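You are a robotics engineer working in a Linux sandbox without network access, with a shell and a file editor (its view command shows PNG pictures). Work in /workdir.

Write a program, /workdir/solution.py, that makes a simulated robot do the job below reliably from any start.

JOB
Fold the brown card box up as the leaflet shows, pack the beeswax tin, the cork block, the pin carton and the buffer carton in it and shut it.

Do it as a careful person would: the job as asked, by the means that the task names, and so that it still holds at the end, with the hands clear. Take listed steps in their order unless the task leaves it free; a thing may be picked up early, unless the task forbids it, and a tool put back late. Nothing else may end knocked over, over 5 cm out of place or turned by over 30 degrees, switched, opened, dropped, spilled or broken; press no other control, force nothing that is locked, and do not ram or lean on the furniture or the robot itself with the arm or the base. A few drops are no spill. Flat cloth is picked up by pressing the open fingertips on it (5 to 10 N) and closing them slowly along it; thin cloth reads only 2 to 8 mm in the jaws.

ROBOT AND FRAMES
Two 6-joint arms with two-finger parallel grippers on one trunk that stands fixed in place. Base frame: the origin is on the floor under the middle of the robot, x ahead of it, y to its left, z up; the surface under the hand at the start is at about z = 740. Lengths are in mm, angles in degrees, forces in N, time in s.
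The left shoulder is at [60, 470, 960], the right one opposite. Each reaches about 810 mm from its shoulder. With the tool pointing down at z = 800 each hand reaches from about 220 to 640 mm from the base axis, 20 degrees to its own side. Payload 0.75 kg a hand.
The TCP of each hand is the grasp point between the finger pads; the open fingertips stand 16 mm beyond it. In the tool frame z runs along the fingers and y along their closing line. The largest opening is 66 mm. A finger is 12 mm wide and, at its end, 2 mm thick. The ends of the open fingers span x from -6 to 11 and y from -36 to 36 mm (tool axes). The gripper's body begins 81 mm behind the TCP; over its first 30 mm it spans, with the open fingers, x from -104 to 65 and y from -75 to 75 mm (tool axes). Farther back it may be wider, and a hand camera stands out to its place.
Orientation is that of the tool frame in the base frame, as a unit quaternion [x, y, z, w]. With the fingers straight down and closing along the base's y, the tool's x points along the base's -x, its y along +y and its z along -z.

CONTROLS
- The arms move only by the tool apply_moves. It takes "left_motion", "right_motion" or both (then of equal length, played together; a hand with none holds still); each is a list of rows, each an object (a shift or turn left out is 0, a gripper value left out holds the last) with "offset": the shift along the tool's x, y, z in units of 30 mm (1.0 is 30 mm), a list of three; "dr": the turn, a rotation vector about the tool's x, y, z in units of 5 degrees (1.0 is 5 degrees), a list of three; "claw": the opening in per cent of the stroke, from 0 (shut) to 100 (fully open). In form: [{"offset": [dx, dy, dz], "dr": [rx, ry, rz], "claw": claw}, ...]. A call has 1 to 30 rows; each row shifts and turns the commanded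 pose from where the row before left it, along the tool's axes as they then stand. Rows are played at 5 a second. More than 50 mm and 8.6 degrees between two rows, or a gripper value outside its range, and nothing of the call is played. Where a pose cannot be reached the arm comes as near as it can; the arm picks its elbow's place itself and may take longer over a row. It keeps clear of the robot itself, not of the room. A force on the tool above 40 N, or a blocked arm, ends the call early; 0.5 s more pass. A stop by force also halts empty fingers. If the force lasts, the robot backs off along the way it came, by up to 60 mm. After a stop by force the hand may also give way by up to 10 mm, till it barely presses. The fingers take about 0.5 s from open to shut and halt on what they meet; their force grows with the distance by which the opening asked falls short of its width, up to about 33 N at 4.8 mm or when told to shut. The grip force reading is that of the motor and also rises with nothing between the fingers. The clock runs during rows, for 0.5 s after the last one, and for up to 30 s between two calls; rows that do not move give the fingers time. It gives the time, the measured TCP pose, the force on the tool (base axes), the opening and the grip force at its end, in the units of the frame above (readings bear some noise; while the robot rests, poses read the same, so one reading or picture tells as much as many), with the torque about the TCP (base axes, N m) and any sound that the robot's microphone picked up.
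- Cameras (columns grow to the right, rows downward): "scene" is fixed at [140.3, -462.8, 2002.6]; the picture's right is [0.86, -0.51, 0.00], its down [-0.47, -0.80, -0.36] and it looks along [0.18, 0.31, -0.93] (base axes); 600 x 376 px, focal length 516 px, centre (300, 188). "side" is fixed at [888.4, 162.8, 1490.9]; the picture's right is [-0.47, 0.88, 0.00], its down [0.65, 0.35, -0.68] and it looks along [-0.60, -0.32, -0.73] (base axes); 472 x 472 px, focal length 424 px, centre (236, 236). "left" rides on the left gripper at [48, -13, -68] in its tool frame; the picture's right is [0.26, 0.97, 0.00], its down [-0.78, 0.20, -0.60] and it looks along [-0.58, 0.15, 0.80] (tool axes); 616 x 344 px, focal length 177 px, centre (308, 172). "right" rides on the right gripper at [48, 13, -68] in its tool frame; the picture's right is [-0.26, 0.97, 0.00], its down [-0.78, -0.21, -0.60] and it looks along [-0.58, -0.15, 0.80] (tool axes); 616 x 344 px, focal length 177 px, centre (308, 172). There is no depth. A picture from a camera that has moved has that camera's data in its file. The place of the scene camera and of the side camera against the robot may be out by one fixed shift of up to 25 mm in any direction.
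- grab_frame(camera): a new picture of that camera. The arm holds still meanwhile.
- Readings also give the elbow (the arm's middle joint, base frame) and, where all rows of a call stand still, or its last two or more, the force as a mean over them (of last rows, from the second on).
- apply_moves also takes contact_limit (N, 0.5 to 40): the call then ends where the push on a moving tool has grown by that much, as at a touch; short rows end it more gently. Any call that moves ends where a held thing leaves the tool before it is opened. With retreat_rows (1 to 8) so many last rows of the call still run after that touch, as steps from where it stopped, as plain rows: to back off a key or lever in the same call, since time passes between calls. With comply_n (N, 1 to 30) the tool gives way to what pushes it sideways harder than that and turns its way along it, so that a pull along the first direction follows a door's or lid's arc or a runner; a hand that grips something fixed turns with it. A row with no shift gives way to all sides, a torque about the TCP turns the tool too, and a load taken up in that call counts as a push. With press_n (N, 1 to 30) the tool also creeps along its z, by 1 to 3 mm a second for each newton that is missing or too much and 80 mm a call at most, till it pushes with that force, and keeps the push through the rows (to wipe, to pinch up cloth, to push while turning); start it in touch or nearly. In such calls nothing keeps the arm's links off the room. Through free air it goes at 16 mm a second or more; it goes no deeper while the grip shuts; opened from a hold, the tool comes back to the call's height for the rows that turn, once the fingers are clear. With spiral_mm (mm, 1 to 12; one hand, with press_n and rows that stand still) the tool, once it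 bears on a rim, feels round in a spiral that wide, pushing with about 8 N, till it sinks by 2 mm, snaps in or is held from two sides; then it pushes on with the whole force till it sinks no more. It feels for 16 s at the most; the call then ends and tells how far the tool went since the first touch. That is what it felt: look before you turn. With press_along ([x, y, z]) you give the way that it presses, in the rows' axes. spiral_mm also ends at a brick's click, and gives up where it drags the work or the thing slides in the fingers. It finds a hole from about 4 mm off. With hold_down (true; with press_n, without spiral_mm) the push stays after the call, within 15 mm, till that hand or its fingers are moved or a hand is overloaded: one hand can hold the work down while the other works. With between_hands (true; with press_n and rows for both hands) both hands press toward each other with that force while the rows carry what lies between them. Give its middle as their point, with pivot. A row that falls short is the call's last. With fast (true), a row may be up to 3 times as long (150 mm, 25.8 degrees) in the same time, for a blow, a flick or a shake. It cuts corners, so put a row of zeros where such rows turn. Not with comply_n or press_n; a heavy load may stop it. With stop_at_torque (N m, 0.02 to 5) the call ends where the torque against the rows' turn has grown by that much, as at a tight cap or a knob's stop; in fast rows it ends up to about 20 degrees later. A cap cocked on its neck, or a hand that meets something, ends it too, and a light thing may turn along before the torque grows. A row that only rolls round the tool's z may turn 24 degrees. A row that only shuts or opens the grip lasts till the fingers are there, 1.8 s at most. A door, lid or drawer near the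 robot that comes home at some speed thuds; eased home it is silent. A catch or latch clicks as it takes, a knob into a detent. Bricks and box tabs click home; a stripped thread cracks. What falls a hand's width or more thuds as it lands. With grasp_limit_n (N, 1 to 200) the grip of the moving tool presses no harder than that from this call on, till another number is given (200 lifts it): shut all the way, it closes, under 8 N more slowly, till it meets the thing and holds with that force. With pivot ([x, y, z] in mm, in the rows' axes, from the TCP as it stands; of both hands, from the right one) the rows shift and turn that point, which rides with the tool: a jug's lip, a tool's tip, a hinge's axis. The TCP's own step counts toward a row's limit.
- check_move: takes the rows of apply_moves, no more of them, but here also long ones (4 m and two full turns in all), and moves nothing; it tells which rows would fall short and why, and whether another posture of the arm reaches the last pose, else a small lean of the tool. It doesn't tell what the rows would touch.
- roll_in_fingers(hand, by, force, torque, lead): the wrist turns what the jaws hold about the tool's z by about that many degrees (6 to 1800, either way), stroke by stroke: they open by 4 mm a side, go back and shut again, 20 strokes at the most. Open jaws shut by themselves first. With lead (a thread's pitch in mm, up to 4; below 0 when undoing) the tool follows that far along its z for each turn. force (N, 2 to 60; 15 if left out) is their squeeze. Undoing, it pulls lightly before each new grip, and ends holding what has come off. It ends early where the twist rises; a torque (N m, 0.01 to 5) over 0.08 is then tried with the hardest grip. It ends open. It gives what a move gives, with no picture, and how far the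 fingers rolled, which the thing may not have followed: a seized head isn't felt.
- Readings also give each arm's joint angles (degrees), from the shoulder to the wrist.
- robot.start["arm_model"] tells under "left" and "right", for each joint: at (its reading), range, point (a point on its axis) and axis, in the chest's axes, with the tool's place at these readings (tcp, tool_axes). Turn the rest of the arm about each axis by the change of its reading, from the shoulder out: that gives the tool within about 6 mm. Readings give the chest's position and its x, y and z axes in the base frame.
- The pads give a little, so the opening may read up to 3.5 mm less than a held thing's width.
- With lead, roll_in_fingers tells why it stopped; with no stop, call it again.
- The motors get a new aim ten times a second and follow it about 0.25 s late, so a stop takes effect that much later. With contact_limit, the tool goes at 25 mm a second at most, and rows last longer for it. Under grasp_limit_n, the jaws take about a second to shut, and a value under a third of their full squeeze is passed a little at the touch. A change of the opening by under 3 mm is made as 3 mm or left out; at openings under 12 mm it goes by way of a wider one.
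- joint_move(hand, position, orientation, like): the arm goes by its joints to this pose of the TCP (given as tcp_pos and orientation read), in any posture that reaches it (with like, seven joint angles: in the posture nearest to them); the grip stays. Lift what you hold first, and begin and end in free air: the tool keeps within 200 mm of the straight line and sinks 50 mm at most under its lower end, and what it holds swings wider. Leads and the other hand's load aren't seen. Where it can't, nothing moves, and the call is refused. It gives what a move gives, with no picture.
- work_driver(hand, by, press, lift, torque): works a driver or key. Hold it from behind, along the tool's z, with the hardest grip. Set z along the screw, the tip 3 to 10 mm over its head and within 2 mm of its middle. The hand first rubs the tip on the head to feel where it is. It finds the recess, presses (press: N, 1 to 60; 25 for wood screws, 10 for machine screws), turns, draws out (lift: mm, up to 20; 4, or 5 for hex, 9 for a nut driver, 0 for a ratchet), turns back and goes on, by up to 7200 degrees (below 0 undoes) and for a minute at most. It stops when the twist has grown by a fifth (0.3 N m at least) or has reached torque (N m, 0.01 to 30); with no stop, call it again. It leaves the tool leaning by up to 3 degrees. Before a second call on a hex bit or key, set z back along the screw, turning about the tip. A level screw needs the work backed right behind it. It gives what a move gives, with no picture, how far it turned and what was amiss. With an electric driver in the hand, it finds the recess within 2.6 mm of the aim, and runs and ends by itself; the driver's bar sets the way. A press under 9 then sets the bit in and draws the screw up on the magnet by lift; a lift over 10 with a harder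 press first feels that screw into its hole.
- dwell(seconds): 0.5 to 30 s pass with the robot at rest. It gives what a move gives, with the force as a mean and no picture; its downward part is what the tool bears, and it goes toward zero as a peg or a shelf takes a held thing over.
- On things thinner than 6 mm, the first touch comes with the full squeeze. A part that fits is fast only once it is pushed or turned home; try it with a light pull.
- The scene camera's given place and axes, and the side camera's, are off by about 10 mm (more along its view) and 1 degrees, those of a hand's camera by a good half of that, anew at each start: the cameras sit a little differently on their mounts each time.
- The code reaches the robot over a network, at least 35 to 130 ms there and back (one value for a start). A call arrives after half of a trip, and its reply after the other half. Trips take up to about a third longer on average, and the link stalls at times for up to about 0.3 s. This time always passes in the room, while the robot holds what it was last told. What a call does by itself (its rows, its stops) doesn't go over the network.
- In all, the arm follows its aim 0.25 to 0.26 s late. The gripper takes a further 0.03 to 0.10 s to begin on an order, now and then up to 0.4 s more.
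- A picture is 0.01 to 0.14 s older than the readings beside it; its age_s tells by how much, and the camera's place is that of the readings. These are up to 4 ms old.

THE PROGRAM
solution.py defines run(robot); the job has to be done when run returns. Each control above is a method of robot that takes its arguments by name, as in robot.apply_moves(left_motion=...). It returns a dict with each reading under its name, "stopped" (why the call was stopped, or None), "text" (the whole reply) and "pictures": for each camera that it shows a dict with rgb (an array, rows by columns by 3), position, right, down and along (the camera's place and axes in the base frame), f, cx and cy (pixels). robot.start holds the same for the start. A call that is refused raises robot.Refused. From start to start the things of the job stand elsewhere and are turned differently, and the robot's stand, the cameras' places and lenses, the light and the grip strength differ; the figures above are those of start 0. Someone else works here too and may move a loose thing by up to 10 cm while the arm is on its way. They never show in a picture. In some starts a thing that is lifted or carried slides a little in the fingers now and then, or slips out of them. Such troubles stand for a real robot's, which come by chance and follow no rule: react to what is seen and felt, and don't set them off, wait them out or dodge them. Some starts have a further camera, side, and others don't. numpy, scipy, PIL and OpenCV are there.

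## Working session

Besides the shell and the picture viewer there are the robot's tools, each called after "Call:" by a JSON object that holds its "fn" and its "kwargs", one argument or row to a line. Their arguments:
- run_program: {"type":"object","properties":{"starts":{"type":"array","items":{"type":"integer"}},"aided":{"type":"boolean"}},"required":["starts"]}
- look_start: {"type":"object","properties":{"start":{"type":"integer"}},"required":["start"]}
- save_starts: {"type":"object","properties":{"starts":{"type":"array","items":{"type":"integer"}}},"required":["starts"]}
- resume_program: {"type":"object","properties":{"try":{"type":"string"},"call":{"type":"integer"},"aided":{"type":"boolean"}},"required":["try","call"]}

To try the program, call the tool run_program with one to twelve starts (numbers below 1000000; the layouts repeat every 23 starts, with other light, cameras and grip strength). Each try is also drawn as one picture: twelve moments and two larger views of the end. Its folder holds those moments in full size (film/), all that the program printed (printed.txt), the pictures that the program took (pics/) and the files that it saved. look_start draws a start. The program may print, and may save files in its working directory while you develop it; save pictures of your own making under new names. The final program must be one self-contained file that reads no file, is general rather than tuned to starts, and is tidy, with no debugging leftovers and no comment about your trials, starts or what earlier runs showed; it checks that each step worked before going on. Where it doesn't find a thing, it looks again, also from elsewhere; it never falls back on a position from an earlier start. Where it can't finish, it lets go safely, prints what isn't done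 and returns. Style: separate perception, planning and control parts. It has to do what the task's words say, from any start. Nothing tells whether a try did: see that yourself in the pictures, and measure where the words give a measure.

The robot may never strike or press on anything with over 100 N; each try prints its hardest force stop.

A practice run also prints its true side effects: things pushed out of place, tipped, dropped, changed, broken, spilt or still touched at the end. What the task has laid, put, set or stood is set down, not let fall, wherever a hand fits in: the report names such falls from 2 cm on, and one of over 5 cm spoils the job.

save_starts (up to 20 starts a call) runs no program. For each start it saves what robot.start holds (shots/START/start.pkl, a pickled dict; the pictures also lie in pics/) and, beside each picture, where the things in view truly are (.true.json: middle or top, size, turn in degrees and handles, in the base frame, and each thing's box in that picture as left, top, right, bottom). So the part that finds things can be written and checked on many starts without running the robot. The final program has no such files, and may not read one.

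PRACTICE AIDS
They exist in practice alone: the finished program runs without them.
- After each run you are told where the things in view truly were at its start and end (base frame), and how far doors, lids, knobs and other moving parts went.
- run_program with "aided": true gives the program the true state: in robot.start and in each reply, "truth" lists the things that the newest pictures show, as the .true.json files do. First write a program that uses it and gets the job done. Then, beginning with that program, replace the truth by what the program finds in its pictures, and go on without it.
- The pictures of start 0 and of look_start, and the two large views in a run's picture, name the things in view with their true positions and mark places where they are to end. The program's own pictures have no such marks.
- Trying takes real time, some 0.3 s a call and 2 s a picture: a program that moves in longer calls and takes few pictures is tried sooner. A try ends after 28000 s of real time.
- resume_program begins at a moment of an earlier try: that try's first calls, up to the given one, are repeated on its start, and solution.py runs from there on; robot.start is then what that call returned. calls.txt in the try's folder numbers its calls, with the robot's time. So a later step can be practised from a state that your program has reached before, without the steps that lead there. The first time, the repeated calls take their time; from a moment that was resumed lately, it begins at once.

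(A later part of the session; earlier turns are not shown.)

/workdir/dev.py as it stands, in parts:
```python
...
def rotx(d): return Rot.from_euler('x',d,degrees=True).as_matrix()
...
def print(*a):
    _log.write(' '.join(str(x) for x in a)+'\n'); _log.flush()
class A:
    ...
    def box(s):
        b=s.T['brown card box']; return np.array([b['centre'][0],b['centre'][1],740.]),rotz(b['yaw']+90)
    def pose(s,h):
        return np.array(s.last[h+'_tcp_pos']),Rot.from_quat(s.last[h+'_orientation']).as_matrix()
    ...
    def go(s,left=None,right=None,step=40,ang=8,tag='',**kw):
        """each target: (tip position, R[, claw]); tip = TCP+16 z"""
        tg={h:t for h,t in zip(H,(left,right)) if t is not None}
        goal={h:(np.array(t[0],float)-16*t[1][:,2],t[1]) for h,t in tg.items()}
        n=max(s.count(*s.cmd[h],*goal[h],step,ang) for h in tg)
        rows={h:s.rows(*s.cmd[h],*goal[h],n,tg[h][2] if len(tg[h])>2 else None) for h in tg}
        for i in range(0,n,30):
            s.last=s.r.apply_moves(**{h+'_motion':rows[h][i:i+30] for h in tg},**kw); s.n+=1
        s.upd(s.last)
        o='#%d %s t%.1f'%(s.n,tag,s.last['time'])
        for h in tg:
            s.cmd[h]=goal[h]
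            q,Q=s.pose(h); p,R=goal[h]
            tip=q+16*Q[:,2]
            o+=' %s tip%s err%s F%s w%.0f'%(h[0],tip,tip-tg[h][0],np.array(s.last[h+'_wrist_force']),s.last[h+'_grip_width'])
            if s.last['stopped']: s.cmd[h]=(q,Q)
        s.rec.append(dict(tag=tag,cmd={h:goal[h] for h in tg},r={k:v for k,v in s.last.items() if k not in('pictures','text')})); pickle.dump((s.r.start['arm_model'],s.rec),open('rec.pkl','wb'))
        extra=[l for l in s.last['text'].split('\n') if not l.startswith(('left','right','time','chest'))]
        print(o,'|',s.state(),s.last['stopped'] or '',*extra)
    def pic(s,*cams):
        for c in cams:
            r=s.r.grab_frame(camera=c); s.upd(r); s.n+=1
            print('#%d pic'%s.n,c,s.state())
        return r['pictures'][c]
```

```bash
cd /workdir; cat > kin.py <<'E'
import numpy as np
from scipy.spatial.transform import Rotation as Rot
IDX=[0,1,3,4,5,6]
def rod(a,t):
    K=np.array([[0,-a[2],a[1]],[a[2],0,-a[0]],[-a[1],a[0],0]]); return np.eye(3)+np.sin(t)*K+(1-np.cos(t))*K@K
class Kin:
    def __init__(s,m,chest=(0,0,960)):
        s.q0=np.radians(np.array(m['at'])[IDX]); s.lim=np.radians(np.array(m['range'])[IDX])
        s.pt=np.array(m['point'])[IDX]+chest; ax=np.array(m['axis'])[IDX]; s.ax=ax/np.linalg.norm(ax,axis=1)[:,None]
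        s.p=np.array(m['tcp'])+chest; s.R=Rot.from_matrix(np.array(m['tool_axes']).T).as_matrix()
    def fk(s,q):
        R=np.eye(3); t=np.zeros(3); P=[];A=[]
        for i in range(6):
            P.append(R@s.pt[i]+t); A.append(R@s.ax[i])
            Q=rod(s.ax[i],q[i]-s.q0[i]); t=t+R@(s.pt[i]-Q@s.pt[i]); R=R@Q
        p=R@s.p+t; P=np.array(P);A=np.array(A)
        J=np.vstack([np.cross(A,p-P).T,A.T])
        return p,R@s.R,J,P
    def ik(s,p,R,q):
        q=np.array(q,float)
        for it in range(60):
            p1,R1,J,_=s.fk(q)
            e=np.r_[p-p1,200*Rot.from_matrix(R@R1.T).as_rotvec()]
            if np.linalg.norm(e)<0.01: break
            Jw=J*np.array([1,1,1,200,200,200])[:,None]
            dq=np.linalg.solve(Jw.T@Jw+25*np.eye(6),Jw.T@e)
            q=np.clip(q+dq/max(1,np.abs(dq).max()/0.3),s.lim[:,0],s.lim[:,1])
        return q,np.linalg.norm(e)
E
cat > an1.py <<'E'
import pickle,sys,glob
from kin import *
np.set_printoptions(precision=2,suppress=True,linewidth=200)
m,rec=pickle.load(open(glob.glob('runs/%s*/rec.pkl'%sys.argv[1])[0],'rb'))
for h in('right','left'):
  K=Kin(m[h])
  for r in rec:
    if h not in r['cmd']: continue
    x=r['r']; q=np.radians(np.array(x[h+'_joint angles'])[IDX])
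    p,R,J,_=K.fk(q)
    pm=np.array(x[h+'_tcp_pos']); Rm=Rot.from_quat(x[h+'_orientation']).as_matrix()
    qm,_=K.ik(pm,Rm,q)
    qc,e=K.ik(*r['cmd'][h],q)
    tau=J[:3].T@np.array(x[h+'_wrist_force'])/1000+J[3:].T@np.array(x[h+'_moment'])
    print(h[0],np.round(p-pm,1),'dq',np.degrees(qm-qc),'tau',tau)
E
python3 an1.py 007
```

```text
r [-0.1 -0.  -0.4] dq [ 0.38 -0.36 -0.68 -0.51  0.56  0.71] tau [ 0.16 -0.5  -0.19  0.04  0.15 -0.04]
r [0.3 0.2 0.2] dq [ 0.08 -0.19  0.29  0.18 -0.09  0.12] tau [0.19 0.   1.12 0.1  0.77 0.05]
r [-0.1 -0.3 -0.6] dq [ 0.08 -0.43 -0.3  -0.51  0.26  0.59] tau [-0.07 -0.67 -0.18 -0.06  0.12 -0.04]
r [ 0.1  0.2 -0. ] dq [ 0.05 -0.69 -0.31 -0.61  0.53  0.68] tau [-0.12 -2.13 -0.25 -0.15  0.55 -0.01]
r [-0.4  0.4 -0.6] dq [-1.56 -0.61  0.57 -0.85  0.42  0.93] tau [-1.7  -0.8   2.94 -0.62  1.95  0.11]
r [-0.1  0.1 -0. ] dq [-0.99 -0.52  0.44 -0.57  0.47  0.81] tau [-1.14 -0.97  3.18 -0.43  2.12  0.14]
r [0.5 0.2 0.5] dq [-0.84  1.12  0.11 -0.45 -0.18  0.22] tau [-0.77  1.31  0.86 -0.24  0.01  0.03]
r [-0.2  0.   0.1] dq [-0.09  1.19  0.2  -0.45 -0.36  0.25] tau [ 0.15  0.92  0.32  0.   -0.14 -0.  ]
r [ 0.1 -0.2 -0.2] dq [-0.26  1.15  0.3  -0.16 -0.4  -0.03] tau [ 0.24  0.7   0.18  0.08 -0.16  0.  ]
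r [-0.1 -0.  -0. ] dq [-0.24  1.16  0.12 -0.17 -0.23  0.  ] tau [-0.03  1.24  0.69  0.01 -0.04  0.03]
r [-0.1 -0.3 -0.3] dq [-0.18  1.02  0.46 -0.23 -0.5   0.09] tau [-0.44  0.56  0.08 -0.13 -0.24  0.  ]
r [-0.   0.1 -0.2] dq [ 0.17  0.87 -0.36 -0.47  0.24  0.46] tau [ 0.14  0.11 -1.17 -0.01 -0.66 -0.06]
r [-0.5  0.1 -0.3] dq [ 0.08  0.9  -0.45 -0.44  0.25 -0.17] tau [-0.23  0.32 -0.98  0.05 -0.59 -0.02]
r [-0.3  0.2 -0.5] dq [ 0.11 -0.62 -0.27 -0.36  0.19  0.35] tau [-0.19 -0.75 -0.63  0.01 -0.06 -0.03]
r [ 0.3 -0.1 -0. ] dq [-0.01 -0.78 -0.18 -0.26  0.44  0.56] tau [-0.11 -2.76  0.55 -0.11  0.9   0.08]
r [ 0.2 -0.3 -0.1] dq [-2.   -0.91  1.01 -0.25  0.3   1.05] tau [-2.13 -2.74  4.53 -0.92  2.06  0.31]
r [ 0.5 -0.2 -0. ] dq [-2.44 -0.8   0.7  -0.7   0.41  0.94] tau [-2.56 -2.54  2.83 -0.86  1.27  0.18]
r [-0.4 -0.  -0.1] dq [-1.64  1.07  0.15 -0.18 -0.36 -0.79] tau [-1.14  1.51  0.74 -0.43 -0.42 -0.06]
r [-0.3  0.5  0.3] dq [-1.6   1.06  0.27 -0.3  -0.43 -0.79] tau [-1.74  1.94  0.77 -0.54 -0.68 -0.04]
r [ 0.1 -0.1  0.1] dq [-1.5   1.24  0.29 -0.57 -0.49 -0.39] tau [-1.87  2.38  1.57 -0.68 -0.38 -0.03]
r [-0.3 -0.1 -0.1] dq [-1.72  1.21  0.48 -0.59 -0.42 -0.48] tau [-2.27  2.25  1.52 -0.82 -0.44 -0.03]
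r [ 0.1 -0.3  0. ] dq [-1.65  0.93  0.49 -0.51 -0.13 -0.17] tau [-1.75  1.06  1.37 -0.66  0.01  0.01]
r [-0.1  0.1 -0.3] dq [ 0.31  0.97 -0.67 -0.19  0.1   0.21] tau [ 0.11  0.23 -1.02  0.14 -0.48 -0.02]
r [ 0.2 -0.  -0. ] dq [ 0.41  0.52 -0.71 -1.04 -0.35  1.01] tau [-0.22 -0.01 -1.05  0.17 -0.56 -0.03]
r [-0.1  0.1 -0.2] dq [ 0.25 -0.36 -0.66 -1.07  0.27  0.95] tau [-0.06 -0.91 -0.47  0.08  0.24 -0.05]
r [-0.3  0.1 -0. ] dq [ 0.21 -0.52 -0.54 -1.33  0.29  1.68] tau [-0.2  -1.21  0.68 -0.26  0.47 -0.  ]
r [-0.1  0.  -0. ] dq [-2.12 -0.5   0.75 -0.32  0.27  1.02] tau [-2.48 -2.4   3.56 -0.95  0.44  0.28]
r [0.1 0.4 0.2] dq [-0.25 -0.59  0.43 -0.09  0.01 -0.16] tau [-0.08 -0.24  0.89 -0.29  0.33 -0.07]
r [-0.4  0.1 -0.5] dq [ 0.03  0.85  0.06 -0.17 -0.2   0.21] tau [-0.06  1.2   0.49 -0.12 -0.35  0.01]
r [-0.4  0.2 -0.2] dq [-0.07  0.85  0.2  -0.11 -0.39  0.08] tau [-0.36  1.66  0.71 -0.21 -0.54 -0.  ]
r [ 0.3 -0.1 -0.3] dq [-0.13  1.04  0.27 -0.05 -0.44  0.  ] tau [-0.42  1.75  0.56 -0.17 -0.63  0.  ]
r [-0.8  0.1 -0.6] dq [-0.32  1.14  0.41  0.21 -0.46 -0.38] tau [-0.51  1.83  0.67 -0.18 -0.64  0.03]
r [-0.   0.  -0.6] dq [-0.59  1.35  0.61 -0.21 -0.6  -0.29] tau [-0.35  3.08  2.11 -0.54 -0.47 -0.  ]
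r [-0.2  0.2  0.1] dq [ 0.61  0.58 -0.45  0.18 -0.4   0.5 ] tau [-0.04  0.19 -0.94  0.27 -0.45  0.05]
l [-0.1  0.1 -0. ] dq [-0.37 -1.1   0.05 -1.07  0.6   0.04] tau [-0.17 -0.6  -0.39  0.06 -0.05  0.02]
l [-0.4 -0.3 -0. ] dq [-0.2  -0.76  0.15 -1.22  0.11  1.27] tau [-0.14 -0.51  0.4  -0.03  0.2   0.01]
l [ 0.3  0.5 -0.4] dq [ 0.05 -2.35 -0.63 -0.15  0.01  0.68] tau [-0.57 -9.64 -3.01  0.36  1.28 -0.03]
```

```bash
cd /workdir; python3 - <<'E'
s=open('dev.py').read()
s=s.replace("""    def pic(s""","""    def known(s): pass
    def pic(s""")
open('dev.py','w').write(s)
E
cat > solution.py <<'E'
import sys; sys.path.insert(0,'/workdir')
from dev import *
def run(robot):
    a=A(robot)
    a.pic('scene')
    c,B=a.box()
    P=lambda x,y,z: c+B@np.array([x,y,z],float)
    T=lambda t: B@rotx(t)@D     # positive: fingers point to +y
    R=T(30)
    arc=lambda t,r=34:(P(0,-106.5-r*np.cos(np.radians(t)),3+r*np.sin(np.radians(t))),R,0)
    a.go(right=(P(0,-170,40),R,0),step=10)
    a.go(right=(P(0,-170,4),R,0),step=10)
    a.go(right=(P(0,-140,6),R,0),step=10)
    for t in (30,60,90,105): a.go(right=arc(t),step=6)
    a.go(right=arc(25,40),step=8,tag='release')
    a.go(right=arc(25,40),step=8)
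    for t in (60,90,120,135): a.go(right=arc(t),step=6)
    a.go(right=arc(90,38),step=8)
    a.go(right=arc(45,38),step=8,tag='release')
    for t in (90,120,150,165): a.go(right=arc(t),step=6)
    a.go(right=arc(120,38),step=8)
    a.go(right=arc(90,38),step=8)
    a.go(right=arc(50,38),step=8,tag='release')
    for t in (90,120,150,180,195): a.go(right=arc(t),step=6)
    a.pic('right','scene')
    a.go(right=arc(150,38),step=8)
    a.go(right=arc(120,38),step=8)
    a.go(right=arc(90,38),step=8)
    a.go(right=arc(50,38),step=8,tag='release')
    robot.dwell(seconds=20)
    a.pic('right','scene')
E
```

```text
(no output)
```

Call:
{"fn": "resume_program", "kwargs": {
  "try": "007_start18",
  "call": 43,
  "aided": true
}}

```text
start 18: the program ran to its end; ended at 109 s after 37 calls; force stops 0; side effects: care box is still touched; picture: runs/008_start18/film.png
truly, at the start (base frame, mm): brown card box middle [319.0, -54.0, 741.0], turned -85.0 degrees; beeswax tin middle [325.0, 183.0, 758.0], turned 134.0 degrees; brown card box inside top [321.0, -54.0, 743.0], turned -85.0 degrees; cork block middle [385.0, 240.0, 758.0], turned 142.0 degrees; pin carton middle [312.0, -390.0, 758.0], turned 54.0 degrees; buffer carton middle [384.0, -433.0, 758.0], turned 65.0 degrees; brown card box left side middle [308.0, 74.0, 741.0], turned to 0.0 degrees (shut 90.0, open 0.0); brown card box left back ear middle [391.0, 80.0, 741.0], turned to 0.0 degrees (shut 90.0, open 0.0); brown card box left front ear middle [223.0, 67.0, 741.0], turned to -0.0 degrees (shut 90.0, open 0.0); finish goods board middle [360.0, 216.0, 744.0], turned 134.0 degrees; brown card box right side middle [330.0, -182.0, 741.0], turned to 0.0 degrees (shut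 90.0, open 0.0); brown card box left lid wing middle [473.0, 77.0, 741.0], turned to 0.0 degrees (shut 90.0, open 0.0); brown card box back wall middle [402.0, -47.0, 741.0], turned to -0.0 degrees (shut 90.0, open 0.0); brown card box right back ear middle [412.0, -174.0, 741.0], turned to 0.0 degrees (shut 90.0, open 0.0); brown card box right front ear middle [245.0, -188.0, 741.0], turned to -0.0 degrees (shut 90.0, open 0.0); brown card box front wall middle [236.0, -61.0, 741.0], turned to -0.0 degrees (shut 90.0, open 0.0)
truly, at the end (base frame, mm): brown card box middle [322.0, -59.0, 741.0], turned -85.0 degrees; beeswax tin middle [325.0, 183.0, 758.0], turned 134.0 degrees; brown card box inside top [324.0, -58.0, 743.0], turned -85.0 degrees; cork block middle [385.0, 240.0, 758.0], turned 142.0 degrees; pin carton middle [312.0, -390.0, 758.0], turned 54.0 degrees; buffer carton middle [384.0, -433.0, 758.0], turned 65.0 degrees; brown card box right side middle [332.0, -166.0, 763.0], turned to 87.6 degrees (shut 90.0, open 0.0); brown card box left side middle [311.0, 69.0, 742.0], turned to 0.1 degrees (shut 90.0, open 0.0); brown card box right back ear middle [410.0, -174.0, 762.0], turned to -39.1 degrees (shut 90.0, open 0.0); brown card box right front ear middle [254.0, -189.0, 762.0], turned to -39.0 degrees (shut 90.0, open 0.0); brown card box back wall middle [405.0, -51.0, 742.0], turned to 0.2 degrees (shut 90.0, open 0.0); brown card box left back ear middle [394.0, 76.0, 742.0], turned to 0.1 degrees (shut 90.0, open 0.0); brown card box front wall middle [239.0, -66.0, 742.0], turned to 0.0 degrees (shut 90.0, open 0.0); brown card box left front ear middle [226.0, 62.0, 742.0], turned to 0.0 degrees (shut 90.0, open 0.0); brown card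 box wall top middle [215.0, -68.0, 742.0], turned to -0.0 degrees (shut 90.0, open 0.0); brown card box inner wall middle [190.0, -70.0, 742.0], turned to -0.0 degrees (shut 90.0, open 0.0)
truly, parts that move: brown card box left side turns from 90 (shut) to 0 (open) degrees: 0 at the start, 0 to 0.1 on the way, 0.1 at the end; brown card box left back ear turns from 90 (shut) to 0 (open) degrees: 0 at the start, 0 to 0.1 on the way, 0.1 at the end; brown card box left front ear turns from 90 (shut) to 0 (open) degrees: -0 at the start, -0 to -0 on the way, 0 at the end; brown card box right side turns from 90 (shut) to 0 (open) degrees: 0 at the start, 0 to 162 on the way, 87.6 at the end; brown card box left lid wing turns from 90 (shut) to 0 (open) degrees: 0 at the start, 0 to 0 on the way, 0 at the end; brown card box back wall turns from 90 (shut) to 0 (open) degrees: -0 at the start, -0 to 0.2 on the way, 0.2 at the end; brown card box right back ear turns from 90 (shut) to 0 (open) degrees: 0 at the start, -78.9 to 0.1 on the way, -39.1 at the end; brown card box right front ear turns from 90 (shut) to 0 (open) degrees: -0 at the start, -78.9 to -0 on the way, -39 at the end
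```

```bash
cd /workdir; ./L
```

```text
#1 pic scene box 321,-59,741 y5 t0 RS=27.4
#2  t50.2 r tip[ 337.9 -226.9  784.4] err[2.1 1.5 4.4] F[ 0.7 -0.5 -0.1] w0 | box 321,-59,741 y5 t0 RS=27.4 
#3  t51.6 r tip[ 337.7 -227.9  750.3] err[1.9 0.4 6.3] F[0.4 0.4 2.6] w0 | box 321,-59,741 y5 t0 RS=27.4 
#4  t53.0 r tip[ 333.9 -208.8  748.9] err[  0.7 -10.3   2.9] F[ -5.9 -10.4   4.5] w0 | box 321,-59,741 y5 t0 RS=25 
#5  t54.2 r tip[ 334.1 -204.9  755.9] err[  1.2 -10.5  -4.1] F[-0.9 -4.1 -1.3] w0 | box 321,-59,741 y5 t0 RS=35.3 
#6  t55.4 r tip[ 333.4 -193.2  767.4] err[  1.6 -11.1  -5.1] F[ 0.8 -3.1 -3.2] w0 | box 321,-59,741 y5 t0 RS=57 
#7  t56.5 r tip[ 332.5 -175.9  774.9] err[  2.2 -10.8  -2.1] F[-0.3 -4.9  1. ] w0 | box 321,-59,741 y5 t0 RS=82.6 
#8  t57.5 r tip[ 331.4 -166.4  777.5] err[  1.9 -10.    1.7] F[-1.6 -4.6  0.6] w0 | box 321,-59,741 y5 t0 RS=96.8 
#9 release t59.3 r tip[ 336.6 -200.8  767.8] err[3.1 0.5 7.9] F[0.5 1.2 0.6] w0 | box 321,-59,741 y5 t0 RS=47.6 
#10  t60.1 r tip[ 336.3 -200.9  767.6] err[2.8 0.4 7.7] F[-0.1  0.7  1.4] w0 | box 321,-59,741 y5 t0 RS=47.6 
#11  t61.5 r tip[ 333.8 -190.5  770.3] err[ 2.  -8.5 -2.2] F[ 0.6 -2.4 -0.5] w0 | box 321,-59,741 y5 t0 RS=61.1 
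#12  t62.7 r tip[ 331.  -174.9  774.9] err[ 0.7 -9.8 -2.1] F[ 0.3 -3.   0.9] w0 | box 321,-59,741 y5 t0 RS=84.6 
#13  t63.9 r tip[ 331.8 -155.9  776.6] err[ 3.  -7.8  4.2] F[-1.6 -4.6  2.5] w0 | box 321,-59,741 y5 t0 RS=111.3 
#14  t64.9 r tip[ 331.7 -148.7  772.7] err[ 3.5 -7.6  5.7] F[-1.6 -2.7  3.3] w0 | box 321,-59,741 y5 t0 RS=123.2 
#15  t66.3 r tip[ 332.9 -168.6  779.8] err[ 2.6 -3.5 -1.2] F[ 2.2  1.3 -2.7] w0 | box 321,-59,741 y5 t0 RS=93.6 
#16 release t67.7 r tip[ 335.3 -192.1  772.8] err[ 2.7 -0.2  2.9] F[ 1.6  0.5 -1.2] w0 | box 321,-59,741 y5 t0 RS=62.2 
#17  t69.2 r tip[ 330.8 -171.3  778.4] err[ 0.6 -6.3  1.4] F[-2.1 -3.   0.6] w0 | box 321,-59,741 y5 t0 RS=90.2 
#18  t70.4 r tip[ 330.7 -155.6  776.9] err[ 1.9 -7.5  4.5] F[-2.9 -4.   2.5] w0 | box 321,-59,741 y5 t0 RS=111.9 
#19  t71.6 r tip[ 329.9 -141.5  766.9] err[ 2.2 -5.7  6.9] F[-1.9 -4.3  8.3] w0 | box 321,-59,741 y5 t0 RS=136.1 RFE=-2.1 RBE=-2.1 
#20  t72.6 r tip[ 330.  -137.8  762.4] err[ 2.6 -5.4 10.6] F[-5.6 -9.9 16.1] w0 | box 321,-59,741 y5 t0 RS=144.2 RFE=-18.6 RBE=-18.6 
#21  t74.0 r tip[ 330.6 -149.   773.6] err[ 2.  -2.8 -2.3] F[ 2.5  0.7 -1.9] w0 | box 321,-59,741 y5 t0 RS=122.2 RFE=-8.1 RBE=-8.2 
#22  t75.2 r tip[ 332.  -167.   778.7] err[ 1.7 -1.9 -2.3] F[ 2.6  2.2 -3. ] w0 | box 321,-59,741 y5 t0 RS=96.1 RFE=-8.1 RBE=-8.2 
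#23 release t76.6 r tip[ 333.1 -189.6  772.6] err[ 0.7 -0.2  0.5] F[ 2.4  1.6 -1.9] w0 | box 321,-59,741 y5 t0 RS=74.7 RFE=-8.1 RBE=-8.2 
#24  t78.2 r tip[ 328.6 -171.   777.4] err[-1.7 -5.9  0.4] F[-0.5 -2.  -0.7] w0 | box 322,-59,741 y5 t0 RS=91.1 RFE=-8.1 RBE=-8.2 
#25  t79.4 r tip[ 328.9 -154.3  777. ] err[ 0.1 -6.2  4.6] F[-1.9 -3.   3.1] w0 | box 322,-59,741 y5 t0 RS=113.8 RFE=-8.1 RBE=-8.1 
#26  t80.6 r tip[ 328.3 -139.9  765.7] err[ 0.6 -4.1  5.7] F[-2.5 -3.1  5.2] w0 | box 322,-59,741 y5 t0 RS=138.9 RFE=-9.8 RBE=-9.9 
#27  t81.8 r tip[ 328.3 -134.8  758.4] err[ 1.  -3.6 15.4] F[-11.8 -15.6  26. ] w0 | box 322,-59,741 y5 t0 RS=151.2 RFE=-39.5 RBE=-39.4 
#28  t82.7 r tip[ 328.6 -131.5  751.3] err[ 1.1  0.8 17.1] F[-13.2 -17.7  31.9] w0 | box 322,-58,741 y5 t0 RS=162 RFE=-78.9 RBE=-78.9 
#29 pic right box 322,-58,741 y5 t0 RS=162 RFE=-78.9 RBE=-78.9
#30 pic scene box 322,-58,741 y5 t0 RS=162 RFE=-78.8 RBE=-78.8
#31  t84.3 r tip[ 328.9 -135.1  759.7] err[ 1.5 -2.8 -2.3] F[ 2.   0.5 -0.6] w0 | box 322,-58,741 y5 t0 RS=149.7 RFE=-49.8 RBE=-49.8 
#32  t85.5 r tip[ 330.2 -148.6  773.1] err[ 1.6 -2.4 -2.8] F[ 2.6  1.2 -3.1] w0 | box 322,-58,741 y5 t0 RS=122.7 RFE=-39.1 RBE=-39.1 
#33  t86.7 r tip[ 330.8 -165.6  779.7] err[ 0.5 -0.5 -1.3] F[ 1.9  1.8 -2.9] w0 | box 322,-58,741 y5 t0 RS=97.7 RFE=-39.1 RBE=-39.1 
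#34 release t88.1 r tip[ 333.  -189.7  772.2] err[ 0.6 -0.3  0.1] F[ 1.2  1.7 -1.7] w0 | box 322,-58,741 y5 t0 RS=87.6 RFE=-39.1 RBE=-39.1 
#35 pic right box 322,-59,741 y5 t0 RS=87.6 RFE=-39 RBE=-39.1
#36 pic scene box 322,-59,741 y5 t0 RS=87.6 RFE=-39 RBE=-39.1
```

```bash
cd /workdir; cat > rect.py <<'E'
import pickle,json,cv2,numpy as np
def proj(c,P):
    d=P-np.array(c['position']); z=d@np.array(c['along'])
    return np.stack([c['cx']+c['f']*(d@np.array(c['right']))/z,c['cy']+c['f']*(d@np.array(c['down']))/z],-1)
def rectify(c,x0,x1,y0,y1,res,z=743,pose=None):
    X,Y=np.meshgrid(np.arange(x1,x0,-res),np.arange(y1,y0,-res),indexing='ij')
    if pose is not None:
        a=np.radians(pose[2]); X,Y=pose[0]+X*np.cos(a)-Y*np.sin(a),pose[1]+X*np.sin(a)+Y*np.cos(a)
    uv=proj(c,np.stack([X,Y,np.full(X.shape,z)],-1)).astype(np.float32)-0.5
    return cv2.remap(c['rgb'],uv[...,0],uv[...,1],cv2.INTER_CUBIC)
if __name__=='__main__':
    ims=[]
    for s in range(23):
        d=pickle.load(open(f'shots/{s}/start.pkl','rb'))
        im=rectify(d['pictures']['scene'],50,850,-520,440,2.5)[...,::-1].copy()
        for x in range(100,850,100): cv2.line(im,(0,int((850-x)/2.5)),(400,int((850-x)/2.5)),(255,0,0),1)
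        cv2.line(im,(176,0),(176,400),(255,0,0),1)
        cv2.putText(im,str(s),(5,25),0,1,(0,0,255),2); ims.append(im)
    ims.append(ims[0]*0)
    cv2.imwrite('v/a.png',np.vstack([np.hstack(ims[i*5:i*5+5]) for i in range(4)]))
E
python3 rect.py
```

```text
(no output)
```

View /workdir/v/a.png

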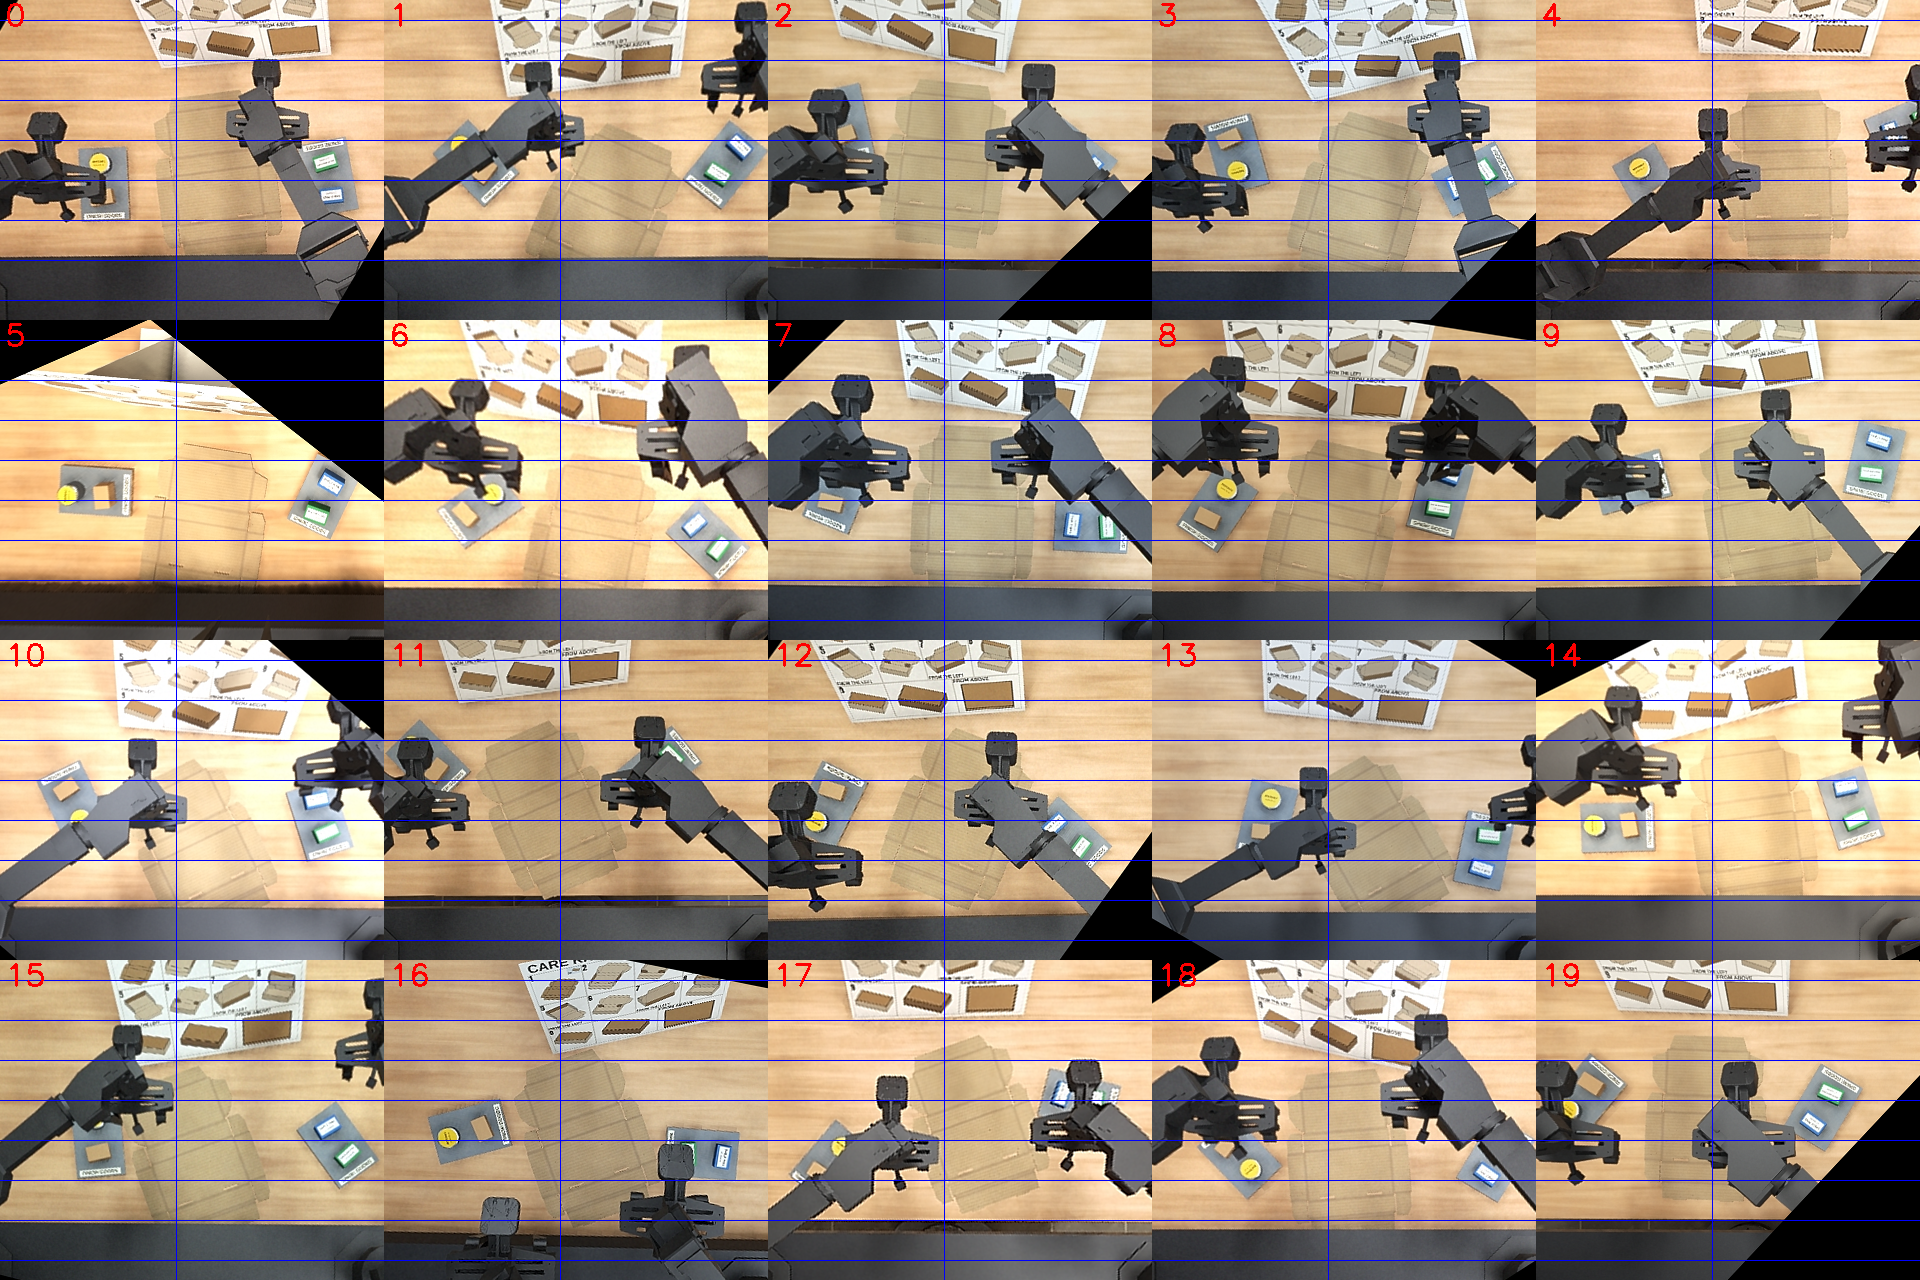

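```bash
cd /workdir; cat > avg.py <<'E'
from rect import *
import glob
res=1.0
def feat(im):
    g=np.log(im.astype(np.float32)+5)
    f=g.mean(2); c=g[...,0]-g[...,1]
    return f,c
ims=[]
for s in range(23):
    d=pickle.load(open(f'shots/{s}/start.pkl','rb'))
    b=[t for t in json.load(open(f'shots/{s}/pics/000_scene.true.json'))['things'] if t['name']=='brown card box'][0]
    for c in('scene','side'):
        im=rectify(d['pictures'][c],-200,300,-200,200,res,pose=(*b['centre'][:2],b['yaw']+90))
        ims.append(im)
def hp(im):
    f,c=feat(im); r=im.astype(np.float32)
    ok=((r[...,0]>r[...,2]*1.15)&(r[...,0]>90)).astype(np.uint8); ok=cv2.erode(ok,np.ones((9,9),np.uint8)).astype(np.float32)
    nb=lambda a,s:cv2.GaussianBlur(a*ok,(0,0),s)/(cv2.GaussianBlur(ok,(0,0),s)+1e-3)
    return (nb(f,1.5)-nb(f,8))*ok,ok
H=[hp(i) for i in ims]
ref=H[2*19+1][0]*0+H[2*2+1][0]; 
for it in range(3):
    acc=[];W=[]
    for im,(h,ok) in zip(ims,H):
        r=cv2.matchTemplate(h,ref[40:-40,40:-40],cv2.TM_CCORR_NORMED); _,v,_,loc=cv2.minMaxLoc(r)
        M=np.array([[1,0,loc[0]-40],[0,1,loc[1]-40]],np.float32)
        try: v,M=cv2.findTransformECC(ref,h,M,cv2.MOTION_AFFINE,(3,50,1e-5),ok.astype(np.uint8),3)
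        except cv2.error: continue
        if v<0.45: continue
        W.append(M)
        f=lambda a:cv2.warpAffine(a,M,(400,500),flags=cv2.INTER_CUBIC|cv2.WARP_INVERSE_MAP)
        acc.append((f(h),np.clip(f(ok),0,1),f(im.astype(np.float32))))
    w=sum(a[1] for a in acc)+1e-3
    ref=(sum(a[0] for a in acc)/w).astype(np.float32); print(len(acc),np.mean(W,0))
col=sum(a[2]/np.median(a[2][250:350,150:250].reshape(-1,3),0)*a[1][...,None] for a in acc)/w[...,None]
np.save('avg.npy',col)
im=np.clip((col-0.75)*2*255*np.array([1,0.9,0.7]),0,255).astype(np.uint8)[...,::-1]
im=cv2.resize(im,None,fx=3,fy=3,interpolation=cv2.INTER_CUBIC)
cv2.imwrite('v/a.png',im)
E
python3 avg.py
```

```text
32 [[ 9.9466652e-01 -6.5355366e-03 -1.6542364e+01]
 [ 8.1321541e-03  9.9743932e-01  1.0427825e+00]]
44 [[ 9.9573463e-01 -6.0064481e-03 -1.6958179e+01]
 [ 7.3405337e-03  9.9818397e-01  3.3991728e+00]]
45 [[ 9.9444777e-01 -5.7515632e-03 -1.6414694e+01]
 [ 7.0474884e-03  9.9714720e-01  4.0258923e+00]]
```

View /workdir/v/a.png

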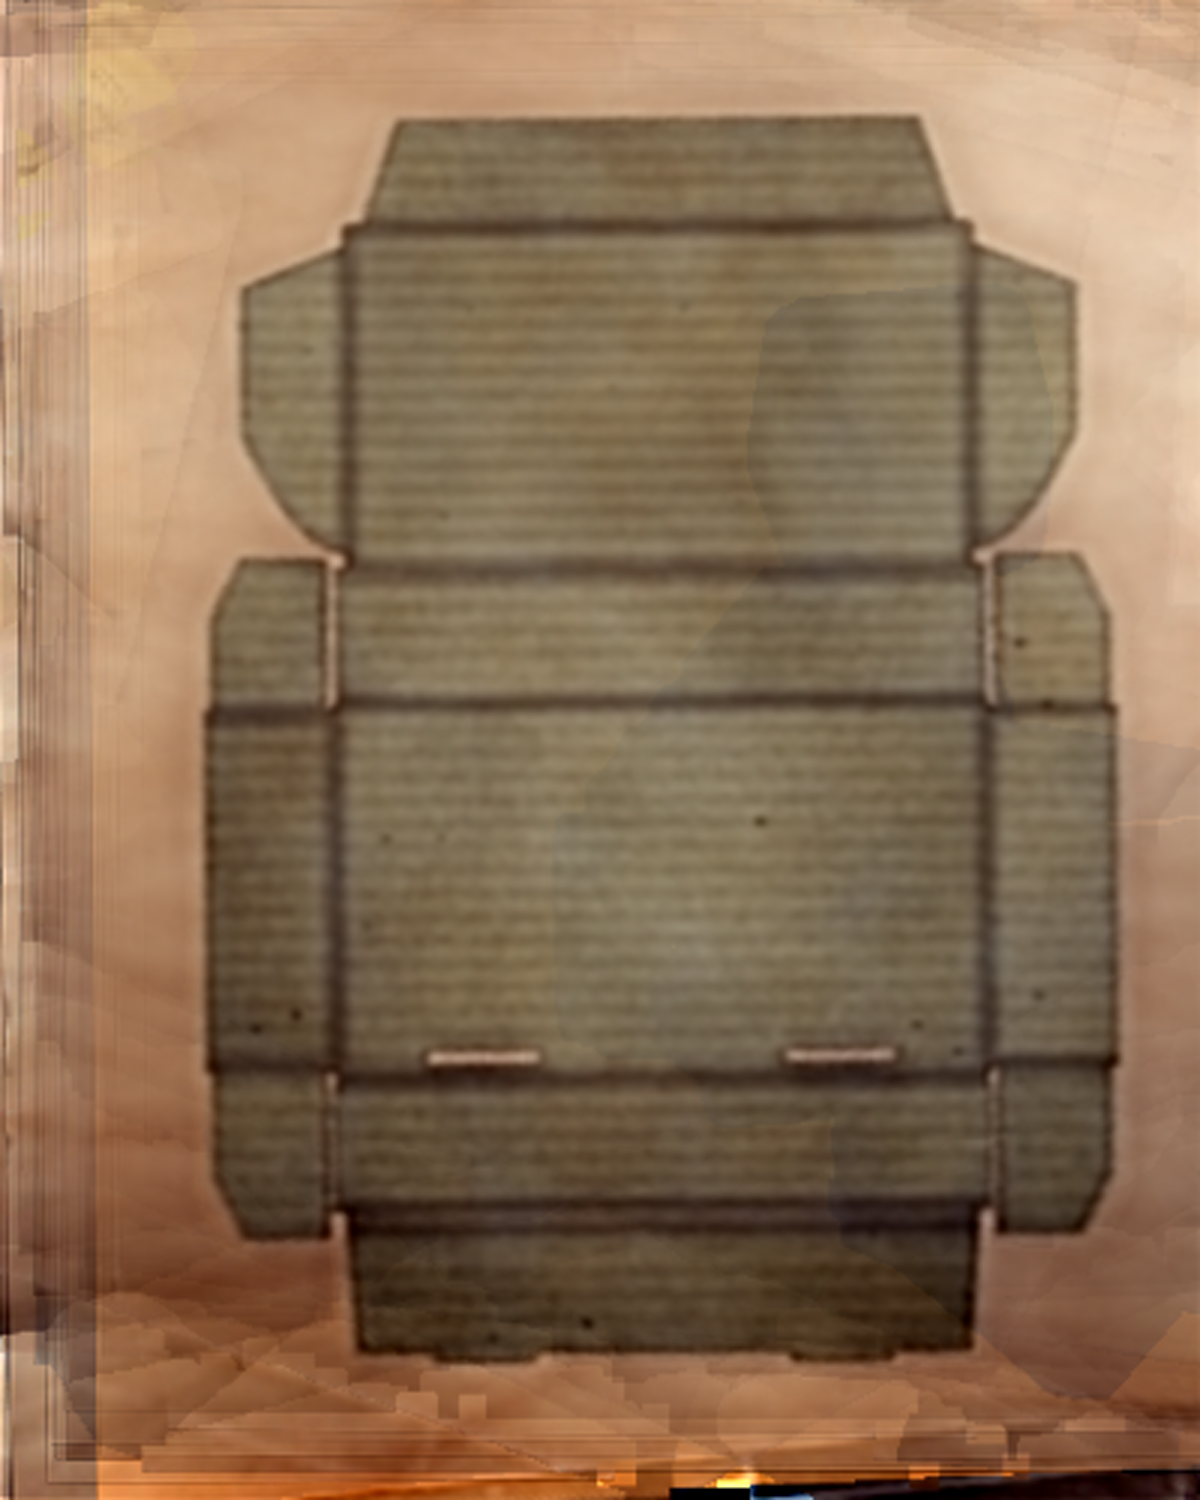

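```bash
cd /workdir; cat > t1.py <<'E'
from rect import *
out=[]
for n in('008','012','015'):
    c=json.load(open(f'runs/004_start18/pics/{n}_right.json')); c['rgb']=cv2.imread(f'runs/004_start18/pics/{n}_right.png')
    Z,X=np.meshgrid(np.arange(1120,860,-0.33333),np.arange(350-130,350+130,0.33333),indexing='ij')
    uv=proj(c,np.stack([X,np.full(X.shape,130.),Z],-1)).astype(np.float32)-0.5
    im=cv2.remap(c['rgb'],uv[...,0],uv[...,1],cv2.INTER_CUBIC)
    im=(255*(im/255.)**0.5).astype(np.uint8)
    for k in range(0,780,60):
        cv2.line(im,(0,k),(780,k),(255,0,0),1); cv2.line(im,(k+30,0),(k+30,780),(255,0,0),1)
    out.append(im[:,60:720])
cv2.imwrite('v/a.png',np.hstack(out))
E
python3 t1.py
```

```text
(no output)
```

View /workdir/v/a.png

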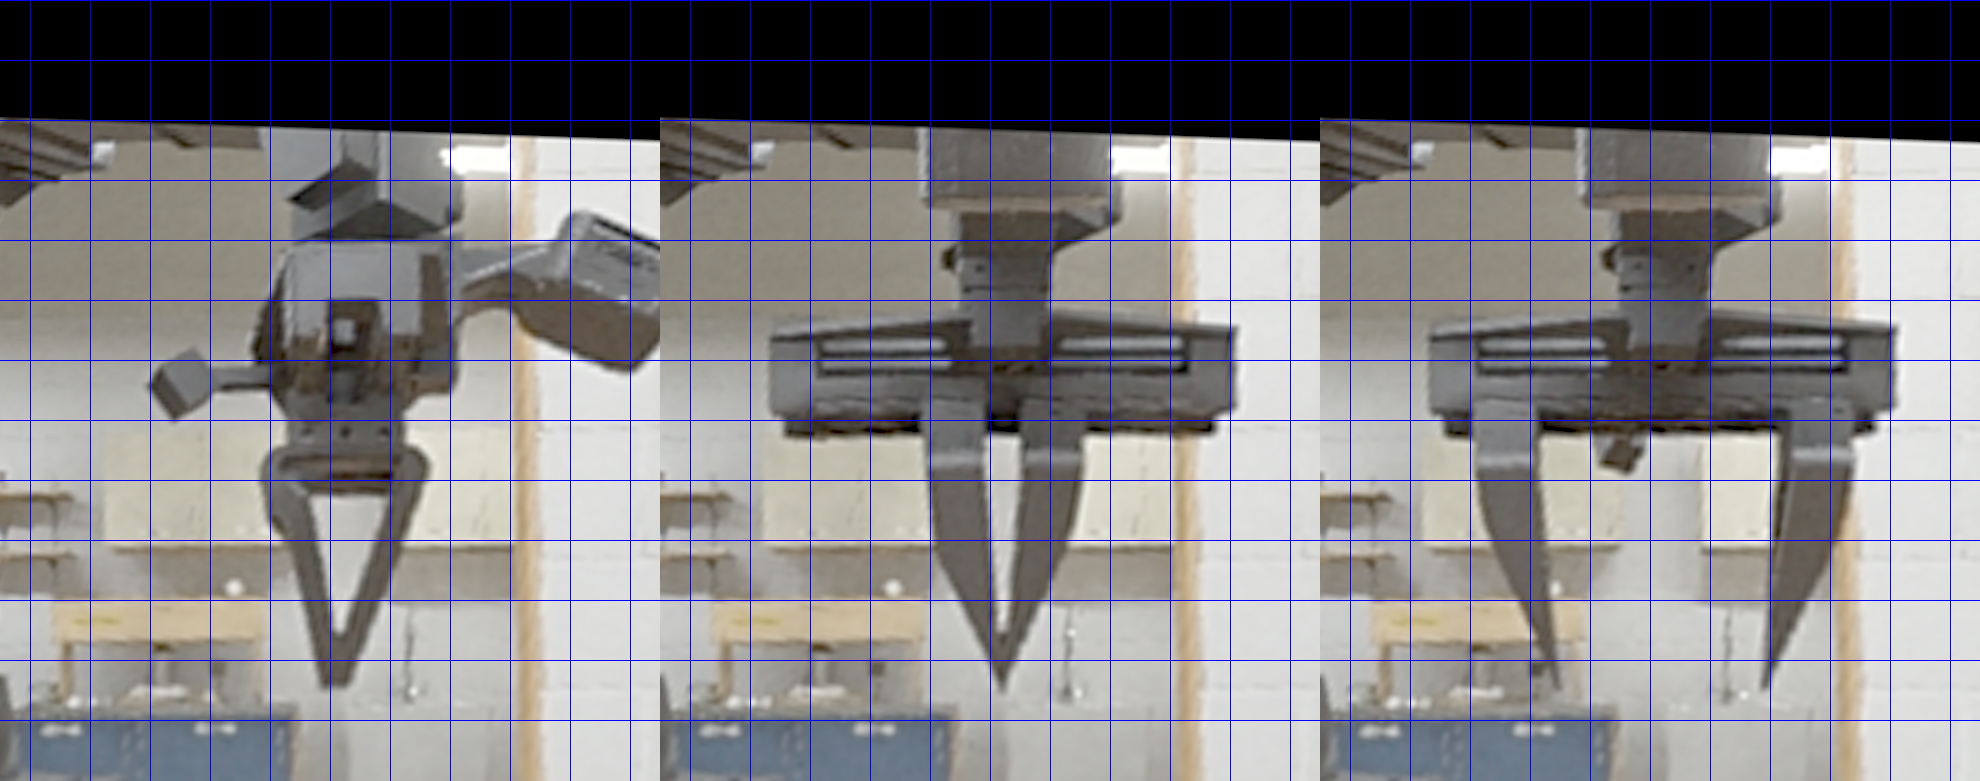

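```bash
cd /workdir; cat > solution.py <<'E'
import sys; sys.path.insert(0,'/workdir')
from dev import *
from kin import *
def run(robot):
    a=A(robot)
    rng=np.random.default_rng(0)
    K={h:Kin(robot.start['arm_model'][h]) for h in H}
    q={}
    for h,sg in(('left',1),('right',-1)):
        R=rotx(-25*sg)@D
        p=np.array([340,sg*110,860.])
        a.last=robot.joint_move(hand=h,position=list(p),orientation=list(Rot.from_matrix(R).as_quat())); a.cmd[h]=(p,R)
        print(h,a.pose(h)[0]-p,a.last['text'] if h=='left' else '')
        q[h]=K[h].ik(p,R,K[h].q0)[0]
    for i in range(16):
        t={}
        for h in H:
            p,R,_,_=K[h].fk(q[h]+np.radians(rng.uniform(-1,1,6)*[2,2,2,4,4,4]))
            t[h]=(p+16*R[:,2],R,0)
        a.go(**t,step=10 if i<8 else 40,ang=2 if i<8 else 8,tag='free')
    c,B=a.box()
    for h,sg in(('left',1),('right',-1)):
        R=rotx(-25*sg)@D
        P=c+[0,sg*70,0]
        o='left' if h=='right' else 'right'
        a.go(**{o:([340,-sg*200,900],D)})
        a.go(**{h:(P+[0,0,30],R)})
        a.go(**{h:(P+[0,0,3],R)},step=5,tag='near')
        k=K[h]; q0=k.ik(P+[0,0,3]-16*R[:,2],R,q[h])[0]
        J=k.fk(q0)[2].copy(); J[:3]+=np.cross(J[3:].T,16*R[:,2]).T
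        for F in([0,0,-8],[0,0,-16],[0,0,-24],[0,6,-24],[0,-6,-24],[6,0,-24],[-6,0,-24],[0,0,-24],[0,0,-12]):
            dq=J[:3].T@np.array(F)/1000/np.array([66,300,250,50,50,20])
            p,R1,_,_=k.fk(q0+dq)
            a.go(**{h:(p+16*R1[:,2],R1)},step=4,tag='press %s'%F)
        a.go(**{h:(P+[0,0,100],R)})
E
```

```text
(no output)
```

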